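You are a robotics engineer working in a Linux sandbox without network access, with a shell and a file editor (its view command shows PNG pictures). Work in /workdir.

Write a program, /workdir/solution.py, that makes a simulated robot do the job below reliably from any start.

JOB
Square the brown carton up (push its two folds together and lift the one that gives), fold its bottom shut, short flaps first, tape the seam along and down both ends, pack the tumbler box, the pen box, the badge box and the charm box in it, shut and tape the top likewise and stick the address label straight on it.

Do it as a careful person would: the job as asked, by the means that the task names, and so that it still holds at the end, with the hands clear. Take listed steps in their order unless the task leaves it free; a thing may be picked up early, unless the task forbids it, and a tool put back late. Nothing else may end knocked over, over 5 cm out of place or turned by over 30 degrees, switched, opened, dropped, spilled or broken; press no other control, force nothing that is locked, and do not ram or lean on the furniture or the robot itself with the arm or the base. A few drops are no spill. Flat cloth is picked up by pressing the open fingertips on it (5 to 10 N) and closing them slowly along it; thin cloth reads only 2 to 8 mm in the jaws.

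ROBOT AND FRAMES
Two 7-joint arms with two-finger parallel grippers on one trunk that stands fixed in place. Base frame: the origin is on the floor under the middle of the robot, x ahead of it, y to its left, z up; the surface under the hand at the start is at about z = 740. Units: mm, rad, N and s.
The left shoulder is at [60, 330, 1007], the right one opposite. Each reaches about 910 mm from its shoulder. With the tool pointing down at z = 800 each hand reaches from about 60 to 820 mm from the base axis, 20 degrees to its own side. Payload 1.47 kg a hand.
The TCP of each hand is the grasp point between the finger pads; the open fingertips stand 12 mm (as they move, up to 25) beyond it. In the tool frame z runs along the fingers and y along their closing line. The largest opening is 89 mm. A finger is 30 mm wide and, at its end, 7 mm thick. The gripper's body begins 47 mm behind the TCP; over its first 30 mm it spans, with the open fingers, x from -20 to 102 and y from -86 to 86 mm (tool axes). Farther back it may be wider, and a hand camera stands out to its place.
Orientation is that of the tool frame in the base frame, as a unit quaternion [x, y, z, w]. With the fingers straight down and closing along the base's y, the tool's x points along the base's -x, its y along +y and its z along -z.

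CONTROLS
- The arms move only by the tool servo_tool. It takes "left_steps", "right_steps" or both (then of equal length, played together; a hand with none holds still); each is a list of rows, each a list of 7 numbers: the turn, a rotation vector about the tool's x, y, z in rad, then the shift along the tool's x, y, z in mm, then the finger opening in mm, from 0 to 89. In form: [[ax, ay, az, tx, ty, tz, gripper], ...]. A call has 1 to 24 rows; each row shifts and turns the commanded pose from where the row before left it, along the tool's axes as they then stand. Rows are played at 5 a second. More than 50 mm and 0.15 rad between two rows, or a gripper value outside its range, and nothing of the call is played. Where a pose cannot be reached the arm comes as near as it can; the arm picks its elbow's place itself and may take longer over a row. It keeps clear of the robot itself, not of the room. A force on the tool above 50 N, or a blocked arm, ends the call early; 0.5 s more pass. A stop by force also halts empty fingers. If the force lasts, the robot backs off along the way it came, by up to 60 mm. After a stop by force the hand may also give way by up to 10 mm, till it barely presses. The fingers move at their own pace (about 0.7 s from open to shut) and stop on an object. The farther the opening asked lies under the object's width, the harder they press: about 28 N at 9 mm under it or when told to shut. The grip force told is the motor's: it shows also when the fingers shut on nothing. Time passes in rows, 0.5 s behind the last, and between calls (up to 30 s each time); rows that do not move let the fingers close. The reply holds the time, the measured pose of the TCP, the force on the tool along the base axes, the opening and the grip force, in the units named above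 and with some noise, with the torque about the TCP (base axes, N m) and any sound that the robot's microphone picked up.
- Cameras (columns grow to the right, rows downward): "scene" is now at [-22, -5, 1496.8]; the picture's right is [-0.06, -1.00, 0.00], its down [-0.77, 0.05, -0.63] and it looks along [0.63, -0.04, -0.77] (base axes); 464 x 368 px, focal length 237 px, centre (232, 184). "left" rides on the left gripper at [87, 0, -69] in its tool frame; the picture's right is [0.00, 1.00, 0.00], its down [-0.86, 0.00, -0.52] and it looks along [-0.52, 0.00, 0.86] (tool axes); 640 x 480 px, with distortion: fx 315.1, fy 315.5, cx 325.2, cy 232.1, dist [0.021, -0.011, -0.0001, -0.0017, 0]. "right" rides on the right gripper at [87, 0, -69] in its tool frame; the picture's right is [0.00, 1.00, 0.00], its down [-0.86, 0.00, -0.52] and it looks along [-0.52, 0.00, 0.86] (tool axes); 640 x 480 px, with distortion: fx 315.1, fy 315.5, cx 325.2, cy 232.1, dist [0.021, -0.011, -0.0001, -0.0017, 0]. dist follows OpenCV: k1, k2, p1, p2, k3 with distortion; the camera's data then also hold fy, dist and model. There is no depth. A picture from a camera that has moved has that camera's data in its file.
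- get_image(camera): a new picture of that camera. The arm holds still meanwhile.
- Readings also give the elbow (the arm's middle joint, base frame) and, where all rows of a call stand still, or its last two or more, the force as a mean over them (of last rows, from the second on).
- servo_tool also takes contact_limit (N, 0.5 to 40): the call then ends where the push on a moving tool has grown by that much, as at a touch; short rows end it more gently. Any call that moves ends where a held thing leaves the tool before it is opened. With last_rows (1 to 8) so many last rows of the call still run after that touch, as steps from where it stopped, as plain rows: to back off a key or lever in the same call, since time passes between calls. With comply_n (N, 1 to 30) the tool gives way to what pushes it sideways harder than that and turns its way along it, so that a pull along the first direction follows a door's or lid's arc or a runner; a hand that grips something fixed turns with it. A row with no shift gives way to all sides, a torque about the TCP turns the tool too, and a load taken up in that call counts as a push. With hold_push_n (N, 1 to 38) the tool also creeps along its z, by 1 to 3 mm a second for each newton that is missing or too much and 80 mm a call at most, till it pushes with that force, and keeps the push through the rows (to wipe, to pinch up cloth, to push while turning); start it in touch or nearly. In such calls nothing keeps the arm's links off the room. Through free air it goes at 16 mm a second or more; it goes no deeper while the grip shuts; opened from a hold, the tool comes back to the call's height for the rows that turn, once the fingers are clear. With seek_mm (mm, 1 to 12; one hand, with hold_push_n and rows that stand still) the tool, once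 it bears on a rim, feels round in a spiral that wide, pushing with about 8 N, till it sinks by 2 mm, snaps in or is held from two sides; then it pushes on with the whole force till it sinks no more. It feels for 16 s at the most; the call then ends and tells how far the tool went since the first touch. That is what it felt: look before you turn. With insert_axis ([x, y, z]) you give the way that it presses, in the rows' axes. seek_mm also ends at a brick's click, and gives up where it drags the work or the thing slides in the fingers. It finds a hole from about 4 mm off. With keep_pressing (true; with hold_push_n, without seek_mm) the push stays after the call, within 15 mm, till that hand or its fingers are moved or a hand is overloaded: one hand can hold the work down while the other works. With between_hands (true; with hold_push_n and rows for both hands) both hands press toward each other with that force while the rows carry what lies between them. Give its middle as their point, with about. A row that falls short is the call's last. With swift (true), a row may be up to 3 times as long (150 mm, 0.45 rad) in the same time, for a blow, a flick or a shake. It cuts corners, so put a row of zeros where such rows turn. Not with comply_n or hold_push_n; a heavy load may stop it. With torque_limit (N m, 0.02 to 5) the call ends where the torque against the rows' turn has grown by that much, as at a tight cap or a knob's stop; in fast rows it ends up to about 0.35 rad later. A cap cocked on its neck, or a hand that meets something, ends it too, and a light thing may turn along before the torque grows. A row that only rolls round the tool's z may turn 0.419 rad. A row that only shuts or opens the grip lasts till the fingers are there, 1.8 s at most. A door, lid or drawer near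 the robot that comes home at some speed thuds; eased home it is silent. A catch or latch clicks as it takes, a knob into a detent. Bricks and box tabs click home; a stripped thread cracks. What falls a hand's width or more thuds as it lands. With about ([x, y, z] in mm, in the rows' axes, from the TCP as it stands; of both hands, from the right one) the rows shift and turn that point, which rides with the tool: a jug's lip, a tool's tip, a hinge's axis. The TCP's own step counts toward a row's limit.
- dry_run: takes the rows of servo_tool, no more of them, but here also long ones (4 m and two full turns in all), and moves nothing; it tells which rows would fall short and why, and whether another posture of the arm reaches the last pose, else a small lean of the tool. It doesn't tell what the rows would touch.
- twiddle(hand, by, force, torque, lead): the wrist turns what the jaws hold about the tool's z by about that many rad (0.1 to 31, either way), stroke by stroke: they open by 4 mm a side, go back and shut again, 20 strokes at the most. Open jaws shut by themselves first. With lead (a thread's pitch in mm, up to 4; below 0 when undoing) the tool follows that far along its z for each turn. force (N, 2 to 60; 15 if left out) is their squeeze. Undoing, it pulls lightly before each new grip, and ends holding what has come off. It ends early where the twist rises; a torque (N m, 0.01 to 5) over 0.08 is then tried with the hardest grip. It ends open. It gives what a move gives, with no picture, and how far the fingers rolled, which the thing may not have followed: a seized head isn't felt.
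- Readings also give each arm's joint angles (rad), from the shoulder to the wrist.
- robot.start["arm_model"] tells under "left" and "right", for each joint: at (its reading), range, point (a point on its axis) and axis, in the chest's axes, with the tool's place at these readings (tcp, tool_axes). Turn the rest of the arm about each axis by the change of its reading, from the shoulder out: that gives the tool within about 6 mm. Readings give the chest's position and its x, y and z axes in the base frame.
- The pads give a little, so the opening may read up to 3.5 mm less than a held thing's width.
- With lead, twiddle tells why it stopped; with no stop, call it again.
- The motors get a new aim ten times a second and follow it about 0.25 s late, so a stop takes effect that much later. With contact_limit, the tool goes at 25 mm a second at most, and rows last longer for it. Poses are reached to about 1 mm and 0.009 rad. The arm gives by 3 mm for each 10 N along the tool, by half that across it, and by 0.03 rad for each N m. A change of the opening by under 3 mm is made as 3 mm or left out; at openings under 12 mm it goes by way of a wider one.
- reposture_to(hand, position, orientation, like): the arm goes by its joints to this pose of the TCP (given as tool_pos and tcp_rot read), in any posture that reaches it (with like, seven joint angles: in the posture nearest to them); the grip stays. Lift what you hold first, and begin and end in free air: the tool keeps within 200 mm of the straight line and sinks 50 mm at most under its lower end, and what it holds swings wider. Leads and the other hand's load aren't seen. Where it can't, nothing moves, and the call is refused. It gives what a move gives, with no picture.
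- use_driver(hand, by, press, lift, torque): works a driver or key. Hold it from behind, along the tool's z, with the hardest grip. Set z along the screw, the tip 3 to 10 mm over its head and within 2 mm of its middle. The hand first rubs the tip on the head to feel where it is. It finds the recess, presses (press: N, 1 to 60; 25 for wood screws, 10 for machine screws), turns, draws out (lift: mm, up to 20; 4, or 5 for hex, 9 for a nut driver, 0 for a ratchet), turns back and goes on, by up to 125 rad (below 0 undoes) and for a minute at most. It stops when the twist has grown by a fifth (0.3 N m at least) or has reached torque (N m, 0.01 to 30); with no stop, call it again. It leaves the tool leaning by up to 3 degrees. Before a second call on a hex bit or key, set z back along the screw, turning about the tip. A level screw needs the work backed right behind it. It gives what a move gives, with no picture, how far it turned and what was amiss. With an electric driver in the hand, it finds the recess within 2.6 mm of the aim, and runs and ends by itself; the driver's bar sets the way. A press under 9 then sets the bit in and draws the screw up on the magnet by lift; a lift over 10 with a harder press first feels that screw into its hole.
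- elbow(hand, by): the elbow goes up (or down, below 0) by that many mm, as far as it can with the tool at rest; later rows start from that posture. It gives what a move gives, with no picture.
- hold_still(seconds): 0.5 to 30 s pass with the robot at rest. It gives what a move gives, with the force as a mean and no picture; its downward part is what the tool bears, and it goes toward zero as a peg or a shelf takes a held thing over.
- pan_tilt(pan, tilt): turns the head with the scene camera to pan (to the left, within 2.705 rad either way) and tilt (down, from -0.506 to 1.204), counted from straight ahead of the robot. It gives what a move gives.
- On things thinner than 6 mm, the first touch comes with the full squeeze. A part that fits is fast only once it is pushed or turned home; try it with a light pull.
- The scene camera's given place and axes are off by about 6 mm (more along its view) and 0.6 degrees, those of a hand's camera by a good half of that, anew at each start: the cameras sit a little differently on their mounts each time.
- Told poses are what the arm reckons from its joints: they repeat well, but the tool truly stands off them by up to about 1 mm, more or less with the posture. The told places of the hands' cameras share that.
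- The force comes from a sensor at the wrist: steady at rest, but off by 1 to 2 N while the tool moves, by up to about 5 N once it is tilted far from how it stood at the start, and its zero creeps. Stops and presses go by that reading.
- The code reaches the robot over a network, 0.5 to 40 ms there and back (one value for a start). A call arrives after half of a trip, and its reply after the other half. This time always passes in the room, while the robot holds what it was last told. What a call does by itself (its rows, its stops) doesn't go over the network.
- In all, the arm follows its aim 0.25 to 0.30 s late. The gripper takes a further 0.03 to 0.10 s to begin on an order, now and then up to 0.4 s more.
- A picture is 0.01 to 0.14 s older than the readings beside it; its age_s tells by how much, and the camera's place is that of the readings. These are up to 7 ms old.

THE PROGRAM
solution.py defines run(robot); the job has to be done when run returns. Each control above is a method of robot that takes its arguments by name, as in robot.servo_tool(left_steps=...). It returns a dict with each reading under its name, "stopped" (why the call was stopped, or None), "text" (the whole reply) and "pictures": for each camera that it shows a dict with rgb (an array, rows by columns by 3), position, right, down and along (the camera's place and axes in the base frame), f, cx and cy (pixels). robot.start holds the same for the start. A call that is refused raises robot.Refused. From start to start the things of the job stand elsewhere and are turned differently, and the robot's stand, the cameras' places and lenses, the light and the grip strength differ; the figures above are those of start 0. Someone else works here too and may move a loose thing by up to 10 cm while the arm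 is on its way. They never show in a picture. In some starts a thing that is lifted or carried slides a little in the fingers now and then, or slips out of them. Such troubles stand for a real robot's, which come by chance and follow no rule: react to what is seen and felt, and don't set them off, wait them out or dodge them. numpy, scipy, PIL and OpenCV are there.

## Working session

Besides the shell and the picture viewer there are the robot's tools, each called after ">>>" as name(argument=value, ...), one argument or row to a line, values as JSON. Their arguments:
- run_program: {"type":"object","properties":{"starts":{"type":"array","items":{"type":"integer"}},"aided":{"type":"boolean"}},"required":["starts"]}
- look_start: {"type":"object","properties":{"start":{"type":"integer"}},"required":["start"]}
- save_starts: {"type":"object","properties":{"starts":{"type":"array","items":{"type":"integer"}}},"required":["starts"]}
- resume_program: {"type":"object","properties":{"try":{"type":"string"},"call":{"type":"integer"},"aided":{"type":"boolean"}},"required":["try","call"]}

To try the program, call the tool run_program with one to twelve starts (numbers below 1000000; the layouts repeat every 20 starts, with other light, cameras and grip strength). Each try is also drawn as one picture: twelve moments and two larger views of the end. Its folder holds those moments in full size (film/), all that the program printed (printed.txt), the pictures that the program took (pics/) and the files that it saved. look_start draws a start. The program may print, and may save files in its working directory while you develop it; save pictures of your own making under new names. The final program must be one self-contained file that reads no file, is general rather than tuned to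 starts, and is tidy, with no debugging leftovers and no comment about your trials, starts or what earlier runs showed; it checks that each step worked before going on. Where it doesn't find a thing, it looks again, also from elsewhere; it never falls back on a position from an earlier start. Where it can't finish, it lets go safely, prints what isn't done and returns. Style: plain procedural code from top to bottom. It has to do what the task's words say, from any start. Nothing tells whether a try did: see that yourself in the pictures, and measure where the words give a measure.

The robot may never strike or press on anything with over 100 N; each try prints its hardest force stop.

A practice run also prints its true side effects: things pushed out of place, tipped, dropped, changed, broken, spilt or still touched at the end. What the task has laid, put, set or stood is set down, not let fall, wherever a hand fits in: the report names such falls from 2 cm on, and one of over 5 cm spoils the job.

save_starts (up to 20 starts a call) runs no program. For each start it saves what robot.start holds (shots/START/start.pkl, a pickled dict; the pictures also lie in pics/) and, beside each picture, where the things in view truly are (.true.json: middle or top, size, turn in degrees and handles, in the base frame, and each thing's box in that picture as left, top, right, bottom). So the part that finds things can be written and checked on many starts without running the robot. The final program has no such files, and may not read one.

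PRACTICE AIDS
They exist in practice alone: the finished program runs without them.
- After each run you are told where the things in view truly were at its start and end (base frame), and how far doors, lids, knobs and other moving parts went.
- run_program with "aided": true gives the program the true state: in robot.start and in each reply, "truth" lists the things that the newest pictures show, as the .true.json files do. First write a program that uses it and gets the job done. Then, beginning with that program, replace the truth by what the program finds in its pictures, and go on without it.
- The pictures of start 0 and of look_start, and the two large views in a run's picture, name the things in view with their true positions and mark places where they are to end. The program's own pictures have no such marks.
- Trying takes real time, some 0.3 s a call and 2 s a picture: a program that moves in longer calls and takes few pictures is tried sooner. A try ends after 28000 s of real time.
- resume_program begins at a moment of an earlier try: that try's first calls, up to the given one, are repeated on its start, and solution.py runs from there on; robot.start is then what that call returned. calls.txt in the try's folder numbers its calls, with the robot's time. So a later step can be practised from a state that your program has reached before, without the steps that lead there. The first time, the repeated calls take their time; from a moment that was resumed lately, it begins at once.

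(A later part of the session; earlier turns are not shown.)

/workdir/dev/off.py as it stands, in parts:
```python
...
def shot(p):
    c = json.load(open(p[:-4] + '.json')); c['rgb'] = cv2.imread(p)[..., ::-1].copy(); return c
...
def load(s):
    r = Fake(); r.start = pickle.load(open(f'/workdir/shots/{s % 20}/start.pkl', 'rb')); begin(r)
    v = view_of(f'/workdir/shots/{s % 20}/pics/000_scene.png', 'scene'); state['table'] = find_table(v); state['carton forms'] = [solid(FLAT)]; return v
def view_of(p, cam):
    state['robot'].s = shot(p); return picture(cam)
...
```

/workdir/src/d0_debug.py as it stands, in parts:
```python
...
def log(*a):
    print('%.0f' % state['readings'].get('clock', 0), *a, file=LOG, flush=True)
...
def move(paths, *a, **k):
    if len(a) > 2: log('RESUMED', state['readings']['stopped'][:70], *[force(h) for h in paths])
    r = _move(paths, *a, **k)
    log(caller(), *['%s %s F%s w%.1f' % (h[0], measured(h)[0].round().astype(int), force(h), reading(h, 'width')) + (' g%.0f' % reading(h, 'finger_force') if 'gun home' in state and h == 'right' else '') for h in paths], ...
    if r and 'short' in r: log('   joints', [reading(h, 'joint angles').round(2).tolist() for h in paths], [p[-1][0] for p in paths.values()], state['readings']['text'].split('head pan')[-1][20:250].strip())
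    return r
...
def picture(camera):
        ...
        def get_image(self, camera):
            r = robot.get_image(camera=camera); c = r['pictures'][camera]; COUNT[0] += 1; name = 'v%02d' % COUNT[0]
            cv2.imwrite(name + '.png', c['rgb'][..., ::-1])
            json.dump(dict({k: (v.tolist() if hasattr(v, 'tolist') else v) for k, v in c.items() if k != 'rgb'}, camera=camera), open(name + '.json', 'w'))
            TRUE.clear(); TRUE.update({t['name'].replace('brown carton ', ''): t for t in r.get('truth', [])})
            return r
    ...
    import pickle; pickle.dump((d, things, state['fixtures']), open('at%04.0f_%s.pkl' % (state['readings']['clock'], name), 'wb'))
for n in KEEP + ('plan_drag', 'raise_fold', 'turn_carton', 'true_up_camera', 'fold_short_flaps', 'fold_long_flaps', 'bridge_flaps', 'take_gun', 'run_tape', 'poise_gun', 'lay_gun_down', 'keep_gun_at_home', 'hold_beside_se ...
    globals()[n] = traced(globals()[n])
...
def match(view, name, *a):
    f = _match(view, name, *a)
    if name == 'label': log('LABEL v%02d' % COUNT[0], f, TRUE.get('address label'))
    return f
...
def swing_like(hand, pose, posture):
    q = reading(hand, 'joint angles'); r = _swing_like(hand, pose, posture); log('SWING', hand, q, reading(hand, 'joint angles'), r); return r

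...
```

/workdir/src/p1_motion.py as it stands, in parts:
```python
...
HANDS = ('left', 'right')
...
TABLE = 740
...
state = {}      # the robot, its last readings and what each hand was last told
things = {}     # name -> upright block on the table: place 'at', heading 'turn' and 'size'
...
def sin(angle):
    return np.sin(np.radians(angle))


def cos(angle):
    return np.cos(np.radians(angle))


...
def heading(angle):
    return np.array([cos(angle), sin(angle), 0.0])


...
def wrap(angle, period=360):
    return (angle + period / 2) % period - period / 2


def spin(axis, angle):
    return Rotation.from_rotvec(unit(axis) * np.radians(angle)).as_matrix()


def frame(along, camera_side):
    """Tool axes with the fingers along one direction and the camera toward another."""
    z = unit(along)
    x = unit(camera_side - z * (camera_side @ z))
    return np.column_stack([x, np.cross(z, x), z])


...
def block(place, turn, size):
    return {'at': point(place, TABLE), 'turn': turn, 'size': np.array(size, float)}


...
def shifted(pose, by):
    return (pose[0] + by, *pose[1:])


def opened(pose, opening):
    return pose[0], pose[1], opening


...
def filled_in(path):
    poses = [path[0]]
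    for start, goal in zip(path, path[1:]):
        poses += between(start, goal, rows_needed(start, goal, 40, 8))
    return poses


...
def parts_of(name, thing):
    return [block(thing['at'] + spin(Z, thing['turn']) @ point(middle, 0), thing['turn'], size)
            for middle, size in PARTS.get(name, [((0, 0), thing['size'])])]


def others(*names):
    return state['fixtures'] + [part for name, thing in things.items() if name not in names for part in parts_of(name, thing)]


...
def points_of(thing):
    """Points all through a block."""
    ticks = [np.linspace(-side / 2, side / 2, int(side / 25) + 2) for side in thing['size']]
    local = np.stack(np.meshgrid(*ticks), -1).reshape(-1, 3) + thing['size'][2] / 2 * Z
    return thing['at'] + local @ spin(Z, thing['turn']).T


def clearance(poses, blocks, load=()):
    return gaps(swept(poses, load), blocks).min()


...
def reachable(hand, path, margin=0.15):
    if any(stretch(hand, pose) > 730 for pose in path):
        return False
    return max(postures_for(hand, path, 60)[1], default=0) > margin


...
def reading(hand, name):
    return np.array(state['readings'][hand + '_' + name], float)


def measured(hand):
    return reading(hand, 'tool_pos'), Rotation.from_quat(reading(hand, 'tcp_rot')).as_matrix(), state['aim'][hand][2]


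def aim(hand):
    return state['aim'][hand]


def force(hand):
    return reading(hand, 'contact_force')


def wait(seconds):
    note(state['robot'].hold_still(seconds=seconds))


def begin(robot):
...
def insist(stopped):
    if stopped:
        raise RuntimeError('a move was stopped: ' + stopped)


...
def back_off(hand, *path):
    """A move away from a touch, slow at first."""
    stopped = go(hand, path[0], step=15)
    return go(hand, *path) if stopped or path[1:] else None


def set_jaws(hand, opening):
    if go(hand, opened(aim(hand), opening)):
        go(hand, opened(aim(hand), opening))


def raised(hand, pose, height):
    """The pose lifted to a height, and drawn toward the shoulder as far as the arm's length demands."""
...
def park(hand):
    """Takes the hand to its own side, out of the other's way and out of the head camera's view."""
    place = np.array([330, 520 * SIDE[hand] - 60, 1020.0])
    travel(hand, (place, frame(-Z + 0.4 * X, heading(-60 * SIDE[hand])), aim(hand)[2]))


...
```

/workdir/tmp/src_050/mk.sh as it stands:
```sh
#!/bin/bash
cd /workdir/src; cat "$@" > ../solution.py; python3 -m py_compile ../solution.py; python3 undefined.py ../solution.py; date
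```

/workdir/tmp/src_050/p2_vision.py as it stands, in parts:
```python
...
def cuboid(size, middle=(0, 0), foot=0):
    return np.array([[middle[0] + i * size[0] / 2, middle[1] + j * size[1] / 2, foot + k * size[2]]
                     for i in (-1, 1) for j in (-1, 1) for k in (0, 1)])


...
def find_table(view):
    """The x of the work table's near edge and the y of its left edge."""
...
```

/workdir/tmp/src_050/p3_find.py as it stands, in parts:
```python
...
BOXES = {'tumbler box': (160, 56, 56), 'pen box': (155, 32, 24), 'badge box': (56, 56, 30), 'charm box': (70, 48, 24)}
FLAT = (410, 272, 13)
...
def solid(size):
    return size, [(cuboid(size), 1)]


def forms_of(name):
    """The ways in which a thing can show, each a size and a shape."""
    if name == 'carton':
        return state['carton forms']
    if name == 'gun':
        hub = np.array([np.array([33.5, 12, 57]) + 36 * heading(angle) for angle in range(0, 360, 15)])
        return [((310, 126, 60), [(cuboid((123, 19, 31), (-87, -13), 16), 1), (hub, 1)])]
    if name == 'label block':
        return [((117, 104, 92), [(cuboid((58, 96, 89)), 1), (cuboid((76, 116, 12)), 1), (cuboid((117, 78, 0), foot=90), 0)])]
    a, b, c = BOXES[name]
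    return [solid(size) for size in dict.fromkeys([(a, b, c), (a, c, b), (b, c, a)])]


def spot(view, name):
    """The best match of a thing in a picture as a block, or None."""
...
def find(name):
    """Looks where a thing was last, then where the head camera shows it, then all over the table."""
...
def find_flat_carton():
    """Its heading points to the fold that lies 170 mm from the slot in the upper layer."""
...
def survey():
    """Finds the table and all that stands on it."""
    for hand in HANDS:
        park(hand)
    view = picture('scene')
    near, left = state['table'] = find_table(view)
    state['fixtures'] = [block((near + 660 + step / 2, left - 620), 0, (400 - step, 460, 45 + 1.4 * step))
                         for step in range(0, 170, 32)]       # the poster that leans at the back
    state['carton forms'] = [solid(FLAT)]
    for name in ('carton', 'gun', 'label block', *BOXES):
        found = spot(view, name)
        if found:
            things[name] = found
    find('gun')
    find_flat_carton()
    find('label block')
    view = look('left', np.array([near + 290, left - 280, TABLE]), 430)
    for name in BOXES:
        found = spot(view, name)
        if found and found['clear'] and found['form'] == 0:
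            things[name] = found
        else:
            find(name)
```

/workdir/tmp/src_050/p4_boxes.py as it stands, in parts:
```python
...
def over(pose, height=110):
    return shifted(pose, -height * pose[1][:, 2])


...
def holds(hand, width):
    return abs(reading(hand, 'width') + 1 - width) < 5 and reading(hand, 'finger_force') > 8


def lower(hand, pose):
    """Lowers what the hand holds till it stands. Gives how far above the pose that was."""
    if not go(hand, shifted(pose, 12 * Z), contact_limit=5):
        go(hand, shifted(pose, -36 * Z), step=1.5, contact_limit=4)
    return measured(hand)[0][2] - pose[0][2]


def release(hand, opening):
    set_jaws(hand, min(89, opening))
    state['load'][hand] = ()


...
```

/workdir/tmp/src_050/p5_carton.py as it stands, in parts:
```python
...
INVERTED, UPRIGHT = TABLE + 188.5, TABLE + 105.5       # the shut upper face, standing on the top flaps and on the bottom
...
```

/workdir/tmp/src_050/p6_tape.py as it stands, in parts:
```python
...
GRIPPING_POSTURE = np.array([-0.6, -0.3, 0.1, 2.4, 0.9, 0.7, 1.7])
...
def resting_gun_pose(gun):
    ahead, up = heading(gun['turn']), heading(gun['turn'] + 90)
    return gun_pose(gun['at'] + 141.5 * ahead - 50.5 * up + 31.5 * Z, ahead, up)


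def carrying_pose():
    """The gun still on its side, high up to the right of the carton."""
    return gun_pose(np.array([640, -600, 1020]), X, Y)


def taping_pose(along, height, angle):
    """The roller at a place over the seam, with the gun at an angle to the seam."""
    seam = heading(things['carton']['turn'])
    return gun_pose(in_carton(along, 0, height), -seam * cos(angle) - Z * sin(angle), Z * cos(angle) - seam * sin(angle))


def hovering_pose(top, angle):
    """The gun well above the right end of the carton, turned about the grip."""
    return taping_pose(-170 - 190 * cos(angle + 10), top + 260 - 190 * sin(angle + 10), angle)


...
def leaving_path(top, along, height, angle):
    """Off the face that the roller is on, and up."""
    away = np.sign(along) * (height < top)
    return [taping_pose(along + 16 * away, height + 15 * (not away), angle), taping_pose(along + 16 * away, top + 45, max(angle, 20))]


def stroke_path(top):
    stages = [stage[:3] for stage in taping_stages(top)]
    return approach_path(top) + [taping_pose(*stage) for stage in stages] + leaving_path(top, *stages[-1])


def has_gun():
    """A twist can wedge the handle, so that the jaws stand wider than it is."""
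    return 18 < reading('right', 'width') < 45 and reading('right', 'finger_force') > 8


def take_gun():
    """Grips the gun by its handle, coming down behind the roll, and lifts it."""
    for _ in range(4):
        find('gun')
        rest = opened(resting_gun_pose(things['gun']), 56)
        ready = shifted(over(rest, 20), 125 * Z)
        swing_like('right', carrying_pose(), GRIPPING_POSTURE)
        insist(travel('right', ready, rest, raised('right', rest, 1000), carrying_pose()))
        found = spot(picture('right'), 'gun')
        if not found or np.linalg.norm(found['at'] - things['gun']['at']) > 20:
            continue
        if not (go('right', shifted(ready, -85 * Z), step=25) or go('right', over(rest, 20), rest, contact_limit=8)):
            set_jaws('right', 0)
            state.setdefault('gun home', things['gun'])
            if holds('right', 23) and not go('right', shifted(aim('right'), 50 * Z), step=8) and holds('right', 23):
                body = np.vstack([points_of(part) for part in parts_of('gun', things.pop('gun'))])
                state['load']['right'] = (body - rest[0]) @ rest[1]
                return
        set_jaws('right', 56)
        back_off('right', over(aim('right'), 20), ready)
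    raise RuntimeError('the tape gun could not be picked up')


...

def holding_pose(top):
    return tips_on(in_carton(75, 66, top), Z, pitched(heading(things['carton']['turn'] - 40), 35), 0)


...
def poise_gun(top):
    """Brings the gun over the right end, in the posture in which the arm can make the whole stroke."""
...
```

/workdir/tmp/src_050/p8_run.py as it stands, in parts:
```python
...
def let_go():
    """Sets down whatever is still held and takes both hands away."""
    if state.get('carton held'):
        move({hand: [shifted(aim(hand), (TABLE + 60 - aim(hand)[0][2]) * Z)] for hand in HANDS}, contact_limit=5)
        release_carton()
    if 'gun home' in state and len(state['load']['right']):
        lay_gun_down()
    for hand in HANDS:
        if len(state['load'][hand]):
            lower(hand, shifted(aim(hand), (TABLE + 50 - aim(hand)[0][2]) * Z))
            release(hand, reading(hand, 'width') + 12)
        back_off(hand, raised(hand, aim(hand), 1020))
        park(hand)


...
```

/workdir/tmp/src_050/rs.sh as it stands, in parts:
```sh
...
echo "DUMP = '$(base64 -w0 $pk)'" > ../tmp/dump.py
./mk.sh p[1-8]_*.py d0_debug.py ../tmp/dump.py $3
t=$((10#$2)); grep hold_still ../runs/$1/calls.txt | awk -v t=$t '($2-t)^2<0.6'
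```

View /workdir/tmp/m.png

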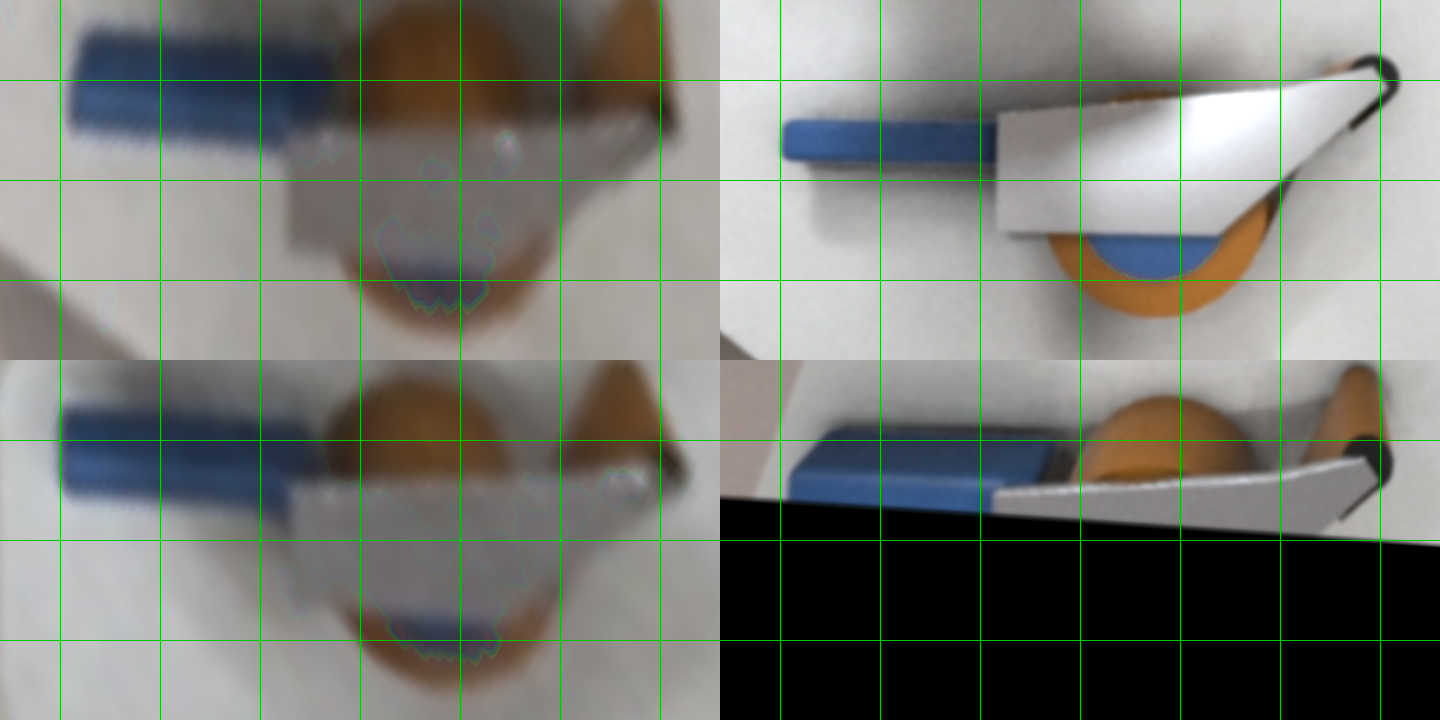

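```bash
cd /workdir/src && python3 - <<'EOF'
import re
p = open('p3_find.py').read()
old = p[p.index("    if name == 'gun':\n        hub"):p.index("    if name == 'label block':\n        return [((117")]
new = '''    if name == 'gun':
        hub = np.array([np.array([33.5, 12, 57]) + 36 * heading(angle) for angle in range(0, 360, 15)])
        plate = np.array([(-42, -26, 60), (68, -27, 60), (150, 50, 60), (-42, 32, 60)])
        roll_up = [(cuboid((123, 19, 31), (-87, -13), 16), 1), (hub, 1)]
        plate_up = [(cuboid((123, 19, 31), (-87, 15), 12), 1), (hub * [1, -1, 1], 1), (plate, 0)]
        return [((310, 126, 60), shape) for shape in (roll_up, plate_up)]
'''
p = p.replace(old, new)
open('p3_find.py', 'w').write(p)
EOF
cd ../dev && cat > g15.py <<'EOF'
exec(open('off.py').read())
import re
for d in sys.argv[1:]:
    s = int(d.split('start')[1]); load(s)
    for line in open('/workdir/runs/%s/log.txt' % d):
        m = re.match(r'\d+ SPOT (v\d+) gun (.*)', line)
        if not m: continue
        p = '/workdir/runs/%s/%s.png' % (d, m[1]); c = shot(p); v = view_of(p, c['camera']); t0 = time.time(); f = spot(v, 'gun')
        print(d, m[1], c['camera'], f and '%s %.1f form %d %s' % (f['at'][:2], f['turn'], f['form'], 'clear' if f['clear'] else 'UNCLEAR'), '%.1fs' % (time.time() - t0), '|', m[2][:90])
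EOF
export OMP_NUM_THREADS=1; python3 g15.py 050_start113 > ../tmp/a.txt & python3 g15.py 046_start106 050_start118 050_start102 > ../tmp/b.txt; wait; cat ../tmp/a.txt ../tmp/b.txt | cut -c4-190
```

```text
_start113 v01 scene [ 590.4 -648.4] 3.6 form 0 UNCLEAR 1.9s | [ 583.9 -649.6] 3.1 form 0 UNCLEAR true [583.0, -649.0, 769.0] 3.0
_start113 v02 right [ 587.9 -654.3] 4.0 form 0 clear 2.3s | [ 587.9 -654.3] 4.0 form 0 clear true [583.0, -649.0, 769.0] 3.0
_start113 v16 right [ 587.6 -654.1] 4.0 form 0 clear 2.5s | [ 583.3 -652.8] 4.0 form 0 clear 
_start113 v17 right [ 574.  -653.6] 3.8 form 0 UNCLEAR 2.7s | [ 581.7 -650.6] 4.8 form 0 UNCLEAR true [583.0, -649.0, 769.0] 3.0
_start113 v18 right [ 527.1 -718.1] 37.8 form 1 clear 2.6s | None true [526.0, -721.0, 767.0] 38.0
_start113 v19 scene [ 525.3 -713.6] 35.4 form 1 UNCLEAR 0.8s | [ 492.5 -668.8] 47.3 form 0 UNCLEAR true [526.0, -721.0, 767.0] 38.0
_start113 v20 right [ 524.5 -716.4] 38.1 form 1 clear 2.3s | None true [525.0, -719.0, 767.0] 38.0
_start113 v21 left None 0.0s | None true [523.0, -718.0, 768.0] 37.0
_start113 v22 left None 0.0s | None true [524.0, -719.0, 767.0] 37.0
_start113 v23 right None 0.0s | None 
_start113 v24 right None 0.0s | None 
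_start113 v25 right [ 519.6 -713.7] 37.5 form 1 UNCLEAR 2.4s | None true [520.0, -716.0, 768.0] 37.0
_start113 v26 right [ 521.2 -716.4] 36.5 form 1 clear 2.5s | [ 572.8 -777.2] 54.5 form 0 UNCLEAR true [520.0, -716.0, 767.0] 37.0
_start113 v27 right [ 519.1 -714.1] 37.6 form 1 clear 2.7s | None true [520.0, -716.0, 767.0] 37.0
_start113 v42 right [ 434.3 -636.9] 22.1 form 1 clear 2.6s | None 
_start113 v43 scene [ 430.9 -633.2] 18.2 form 1 clear 0.8s | [ 422.2 -598.8] 19.3 form 0 UNCLEAR true [432.0, -638.0, 767.0] 21.0
_start113 v44 right [ 432.8 -637. ] 21.1 form 1 clear 3.0s | None true [432.0, -639.0, 767.0] 21.0
_start113 v45 left None 0.0s | None true [431.0, -637.0, 767.0] 21.0
_start113 v46 left None 0.0s | None true [430.0, -636.0, 767.0] 21.0
_start113 v47 right [ 493.5 -711.8] 46.7 form 0 UNCLEAR 0.8s | [ 489.3 -713.3] 46.7 form 0 UNCLEAR 
_start113 v48 right [ 429.1 -628.9] 22.1 form 1 clear 2.6s | None true [429.0, -633.0, 767.0] 20.0
_start113 v49 right [ 429.1 -625.8] 21.4 form 1 clear 1.2s | [ 260.4 -686.4] 200.8 form 0 clear true [428.0, -633.0, 767.0] 20.0
_start113 v50 right [ 427.3 -630.6] 380.4 form 1 clear 2.7s | None true [427.0, -631.0, 767.0] 20.0
_start113 v51 right [ 426.1 -628.1] 381.0 form 1 clear 2.6s | None true [426.0, -632.0, 767.0] 20.0
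_start113 v52 right [ 426.5 -625.7] 20.4 form 1 clear 2.5s | None true [425.0, -630.0, 767.0] 20.0
_start106 v01 scene [ 613.6 -510.4] -9.7 form 0 clear 1.7s | [ 610.6 -509.5] 350.1 form 0 clear true [605.0, -498.0, 769.0] -12.0
_start106 v02 right [ 606.  -498.4] 348.6 form 0 clear 2.1s | [ 606.  -498.4] 348.6 form 0 clear true [605.0, -498.0, 769.0] -12.0
_start106 v15 right [ 605.5 -498.1] -11.4 form 0 clear 2.8s | [ 606.1 -502.2] -11.4 form 0 clear 
_start106 v16 right [ 604.4 -505.1] 348.8 form 0 UNCLEAR 3.1s | [ 602.5 -501.2] -11.6 form 0 UNCLEAR true [605.0, -498.0, 769.0] -12.0
_start106 v17 right [ 612.6 -501.6] -10.9 form 0 clear 2.5s | [ 613.1 -505.7] -11.1 form 0 clear true [611.0, -502.0, 769.0] -12.0
_start106 v38 right [ 613.3 -501.1] -11.1 form 0 clear 2.2s | [ 613.8 -505.2] -11.1 form 0 clear 
_start106 v39 right [ 607.5 -507.7] 348.8 form 0 UNCLEAR 2.6s | [ 604.9 -503.4] -11.3 form 0 UNCLEAR true [611.0, -502.0, 769.0] -12.0
_start106 v40 right [ 505.8 -566.1] 62.1 form 1 clear 2.4s | [ 436.7 -660.6] 43.5 form 0 UNCLEAR true [507.0, -575.0, 767.0] 61.0
_start106 v41 right [ 504.7 -570.6] 61.9 form 1 clear 2.2s | None true [507.0, -575.0, 767.0] 61.0
_start106 v42 scene [ 510.1 -582.5] 60.2 form 1 clear 1.5s | [ 416.9 -728.1] 239.3 form 0 clear true [507.0, -575.0, 767.0] 61.0
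_start106 v43 right [ 504.9 -570.5] 62.2 form 1 clear 2.6s | None true [507.0, -575.0, 767.0] 61.0
_start106 v44 left None 0.0s | None true [507.0, -575.0, 767.0] 61.0
_start106 v45 left None 0.0s | None true [507.0, -575.0, 767.0] 61.0
_start106 v46 right None 0.0s | None 
_start106 v47 right None 0.0s | None 
_start106 v48 right [ 504.  -568.3] 62.6 form 1 UNCLEAR 1.3s | None true [507.0, -575.0, 767.0] 61.0
_start106 v49 right [ 504.7 -566.7] 61.9 form 1 clear 2.4s | None true [507.0, -575.0, 767.0] 61.0
_start118 v01 scene [ 664.5 -500.3] 34.3 form 0 UNCLEAR 1.7s | [ 670.6 -505.3] 29.9 form 0 clear 
_start118 v02 right [ 680.7 -514.6] 32.0 form 0 clear 2.4s | [ 680.7 -514.6] 32.0 form 0 clear true [675.0, -512.0, 769.0] 31.0
_start118 v16 right [ 680.7 -514.7] 31.6 form 0 clear 2.4s | [ 678.9 -512.4] 31.5 form 0 clear 
_start118 v17 right [ 674.4 -515.4] 32.4 form 0 UNCLEAR 2.9s | [ 678.8 -513.6] 32.8 form 0 UNCLEAR true [675.0, -512.0, 769.0] 31.0
_start118 v18 right [ 441.2 -442.7] 329.9 form 0 UNCLEAR 1.1s | [ 439.  -440.7] 329.9 form 0 UNCLEAR 
_start118 v19 right [ 441.8 -443.6] 328.7 form 0 clear 1.0s | [ 440.  -441.9] 328.5 form 0 clear true [440.0, -438.0, 769.0] -32.0
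_start118 v20 right [ 442.3 -444. ] 328.7 form 0 clear 1.1s | [ 440.1 -442. ] 328.7 form 0 clear true [440.0, -438.0, 769.0] -32.0
_start118 v21 right [ 528.9 -472.4] -12.3 form 1 UNCLEAR 1.4s | [ 439.5 -440.7] 329.9 form 0 UNCLEAR true [440.0, -438.0, 769.0] -32.0
_start118 v22 right [ 685.3 -513.1] 32.4 form 0 clear 2.3s | [ 683.1 -511.1] 32.4 form 0 clear true [680.0, -510.0, 769.0] 32.0
_start118 v25 right [ 685.3 -513.3] 32.2 form 0 clear 2.5s | [ 683.1 -511.3] 32.2 form 0 clear 
_start118 v26 right [ 678.6 -514. ] 33.0 form 0 UNCLEAR 3.0s | [ 683.5 -512.2] 33.0 form 0 UNCLEAR true [680.0, -510.0, 769.0] 32.0
_start118 v27 right [ 715.2 -523.7] 27.5 form 0 clear 2.6s | [ 712.9 -521.7] 27.5 form 0 clear true [709.0, -520.0, 769.0] 27.0
_start118 v28 right [ 713.7 -524. ] 27.5 form 0 clear 2.1s | [ 711.5 -522. ] 27.5 form 0 clear true [709.0, -520.0, 769.0] 27.0
_start118 v29 right [ 708.1 -523.7] 28.2 form 0 UNCLEAR 2.7s | [ 713.2 -521.9] 28.6 form 0 UNCLEAR true [709.0, -520.0, 769.0] 27.0
_start118 v30 right [ 690.2 -515.2] 32.6 form 0 clear 2.3s | [ 688.  -513.3] 32.6 form 0 clear true [684.0, -512.0, 769.0] 32.0
_start118 v32 right [ 690.1 -514.9] 32.6 form 0 clear 2.3s | [ 687.9 -512.9] 32.6 form 0 clear 
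_start118 v33 right [ 682.7 -516.7] 393.0 form 0 UNCLEAR 3.1s | [ 686.8 -514.9] 33.4 form 0 UNCLEAR true [684.0, -512.0, 769.0] 32.0
_start118 v34 right [ 697.1 -516.8] 33.0 form 0 clear 2.5s | [ 694.9 -514.8] 33.0 form 0 clear true [692.0, -514.0, 769.0] 32.0
_start102 v01 scene [ 536.2 -526.1] -4.0 form 0 UNCLEAR 1.7s | [ 536.5 -527.7] -4.0 form 0 UNCLEAR true [536.0, -523.0, 769.0] -5.0
_start102 v02 right [ 539.1 -524.5] 355.4 form 0 clear 2.2s | [ 539.1 -524.5] 355.4 form 0 clear true [536.0, -523.0, 769.0] -5.0
_start102 v15 right [ 539.9 -525.2] -4.8 form 0 clear 2.2s | [ 536.7 -526.6] 355.4 form 0 clear 
_start102 v16 right [ 527.4 -526.8] -5.0 form 0 UNCLEAR 2.7s | [ 531.7 -524.4] -5.0 form 0 UNCLEAR true [536.0, -523.0, 769.0] -5.0
_start102 v17 right [ 543.4 -527.4] -3.8 form 0 clear 2.5s | [ 540.2 -529.4] -4.2 form 0 clear true [539.0, -526.0, 769.0] -5.0
_start102 v40 right [ 543.  -527.5] -4.0 form 0 clear 2.3s | [ 539.7 -529. ] -4.0 form 0 clear 
_start102 v41 right [ 530.4 -529.9] 355.3 form 0 UNCLEAR 2.8s | [ 534.7 -527.4] -4.4 form 0 UNCLEAR true [539.0, -526.0, 769.0] -5.0
_start102 v42 right [ 552.4 -531. ] -3.6 form 0 clear 2.4s | [ 549.2 -532.5] -3.6 form 0 clear true [548.0, -529.0, 769.0] -4.0
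```

```bash
cd /workdir/src && python3 - <<'EOF'
p = open('p6_tape.py').read()
p = p.replace('''    return [taping_pose(along + 16 * away, height + 15 * (not away), angle), taping_pose(along + 16 * away, top + 45, max(angle, 20))]
''', '''    return [taping_pose(along + 12 * away, height + 15 * (not away), angle), taping_pose(along + 12 * away, top + 45, max(angle, 35))]
''')
old = p[p.index("def take_gun():"):p.index("def holding_pose(top):")]
new = '''def butt_pose(gun, camera_side, lean, rise=0):
    """The hand on the butt of a gun that rests on its nose at an angle rise. The fingers point toward the nose by lean."""
    ahead, up = heading(gun['turn']), heading(gun['turn'] + 90 - 180 * gun['form'])
    grip = spin(np.cross(Z, ahead), rise) @ (33 * Z - 272 * ahead)
    return gun['at'] + 150 * ahead - 16 * up + grip, frame(ahead * sin(lean) - Z * cos(lean), camera_side * ahead), 0


def turn_gun_round():
    """Lifts a gun that lies badly by its butt, so that it swings down between the jaws, and lays it down at its own place."""
    gun, home = things['gun'], state['gun home']
    for lean, side in itertools.product((15, -10, -30), (-1, 1)):
        grip = opened(butt_pose(gun, side, lean), 56)
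        hanging = [raised('right', butt_pose(gun, side, other), TABLE + 340) for other in (30, 0)]
        path = [over(grip), grip, *hanging]
        if clearance(filled_in(path), others('gun')) > 8 and reachable('right', path):
            break
    else:
        raise RuntimeError('the tape gun lies out of reach')
    insist(travel('right', *path))
    found = match(picture('right'), 'gun', [forms_of('gun')[gun['form']][1]], gun['at'], [gun['turn']])
    if found['seen'] > 0.5 and np.linalg.norm(found['at'] - gun['at']) < 20:
        grip = opened(butt_pose(dict(gun, at=found['at'], turn=found['turn']), side, lean), 56)
    if not (go('right', over(grip), over(grip, 45), step=25) or go('right', grip, contact_limit=8)):
        set_jaws('right', 0)
    if has_gun():
        things.pop('gun')
        state['load']['right'] = cuboid((160, 140, 285))
        go('right', *hanging, step=12, twist=4)
        arc = [butt_pose(home, side * (1 - 2 * gun['form']), 25, rise) for rise in range(80, -1, -10)]
        if has_gun():
            insist(travel('right', shifted(arc[0], 30 * Z), *arc) and has_gun())
        if has_gun():
            go('right', *arc, step=10, twist=4)
        things['gun'] = home
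    release('right', 56)
    back_off('right', over(aim('right')))


def take_gun():
    """Grips the gun by its handle, coming down behind the roll, and lifts it."""
    for _ in range(5):
        find('gun')
        gun = things['gun']
        rest = opened(resting_gun_pose(gun), 56)
        ready = shifted(over(rest, 20), 125 * Z)
        path = [ready, rest, raised('right', rest, 1000), carrying_pose()]
        if not is_home(gun) and (gun['form'] or clearance(filled_in(path), others('gun')) < 8 or not reachable('right', path)):
            turn_gun_round()
            continue
        swing_like('right', carrying_pose(), GRIPPING_POSTURE)
        insist(travel('right', *path))
        found = match(picture('right'), 'gun', [forms_of('gun')[0][1]], gun['at'], [gun['turn']])
        if found['seen'] < 0.15 or np.linalg.norm(found['at'] - gun['at']) > 20:
            continue
        if not (go('right', shifted(ready, -85 * Z), step=25) or go('right', over(rest, 20), rest, contact_limit=8)):
            set_jaws('right', 0)
            if holds('right', 23) and not go('right', shifted(aim('right'), 50 * Z), step=8) and holds('right', 23):
                body = np.vstack([points_of(part) for part in parts_of('gun', things.pop('gun'))])
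                state['load']['right'] = (body - rest[0]) @ rest[1]
                return
        set_jaws('right', 56)
        back_off('right', over(aim('right'), 20), ready)
    raise RuntimeError('the tape gun could not be picked up')


def lay_gun_down():
    """Lays the gun at its own place, if it is still in the hand."""
    rest = resting_gun_pose(state['gun home'])
    if has_gun():
        swing_like('right', carrying_pose(), GRIPPING_POSTURE)
        above = [raised('right', rest, 1000), shifted(rest, 60 * Z)]
        stopped = travel('right', *above, rest) or go('right', above[1], step=30)
        insist(has_gun() and stopped)
    if has_gun():
        lower('right', rest)
    release('right', 56)
    things['gun'] = state['gun home']
    back_off('right', over(aim('right'), 20), raised('right', over(aim('right'), 20), 950))


def is_home(gun):
    home = state['gun home']
    return gun['form'] == 0 and np.linalg.norm(gun['at'] - home['at']) < 25 and abs(wrap(gun['turn'] - home['turn'])) < 15


def keep_gun_at_home():
    """Looks whether the gun lies where it belongs, and brings it there if it slipped from the hand."""
    for _ in range(4):
        find('gun')
        if is_home(things['gun']):
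            return
        take_gun()
        lay_gun_down()
    raise RuntimeError('the tape gun could not be put back')


'''
p = p.replace(old, new)
open('p6_tape.py', 'w').write(p)
p = open('p3_find.py').read()
p = p.replace("""    find('gun')
    find_flat_carton()
""", """    find('gun')
    state['gun home'] = things['gun']
    find_flat_carton()
""")
open('p3_find.py', 'w').write(p)
p = open('p8_run.py').read()
p = p.replace("if 'gun home' in state and len(state['load']['right']):", "if 'gun home' in state and 'gun' not in things:")
open('p8_run.py', 'w').write(p)
p = open('d0_debug.py').read()
p = p.replace("if 'gun home' in state and h == 'right'", "if 'gun' not in things and h == 'right'").replace("'take_gun', 'run_tape'", "'take_gun', 'turn_gun_round', 'run_tape'")
open('d0_debug.py', 'w').write(p)
EOF
cat > ../dev/b6.py <<'EOF'

def shot(tag):
    wait(0.5)
    r = state['robot'].get_image(camera='right'); cv2.imwrite('h%04.0f_%s.png' % (state['readings']['clock'], tag), r['pictures']['right']['rgb'][..., ::-1])
    r2 = state['robot'].get_image(camera='scene'); cv2.imwrite('s%04.0f_%s.png' % (state['readings']['clock'], tag), r2['pictures']['scene']['rgb'][..., ::-1])
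    t = [t for t in r.get('truth', []) + r2.get('truth', []) if 'gun' in t['name']]
    p, a, _ = measured('right')
    log('HAND', tag, t and ((np.array(t[0]['centre']) - p) @ a, {k: v for k, v in t[0].items() if k not in ('box', 'name')}), 'F', force('right') @ a, 'T', (reading('right', 'torque') @ a * 1000), 'w', reading('right', 'width'))
_go = go
def go(hand, *path, **k):
    r = _go(hand, *path, **k)
    if sys._getframe(1).f_code.co_name == 'turn_gun_round' and 'gun' not in things: shot('hang')
    return r
_travel = travel
def travel(hand, *path):
    r = _travel(hand, *path)
    if sys._getframe(1).f_code.co_name == 'turn_gun_round' and 'gun' not in things: shot('entry')
    return r
def run(robot):
    begin(robot)
    for hand in HANDS: park(hand)
    view = picture('scene'); state['table'] = find_table(view); state['carton forms'] = [solid(FLAT)]
    for name in ('carton', 'gun', 'label block', *BOXES):
        found = spot(view, name)
        if found: things[name] = found
    find('gun'); state['gun home'] = things['gun']
    top = INVERTED; flat = things['carton']
    try:
        take_gun(); shot('lifted')
        things['carton'] = block((505, -230), 120, FLAT)
        poise_gun(top); shot('hover')
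        path = stroke_path(top)
        go('right', *path[:3], step=25); shot('start')
        go('right', *path[3:12], step=12); shot('mid')
        go('right', *path[12:-2], step=12); shot('end')
        go('right', *path[-2:], taping_pose(-60, top + 90, 35), hovering_pose(top, 60)); shot('left')
        things['carton'] = flat
        lay_gun_down(); find('gun')
        if is_home(things['gun']):
            home = state['gun home']; state['gun home'] = dict(home, form=1); gun = things['gun']
            _bp = butt_pose
            globals()['butt_pose'] = lambda g, side, lean, rise=0: _bp(g, -side if g is state['gun home'] else side, lean, rise)
            turn_gun_round()
            globals()['butt_pose'] = _bp; state['gun home'] = home
        keep_gun_at_home()
    except RuntimeError as e: print(e)
    let_go()
EOF
./mk.sh p[1-8]_*.py d0_debug.py ../dev/b6.py
```

```text
undefined Spy line 1879
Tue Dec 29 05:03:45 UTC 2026
```

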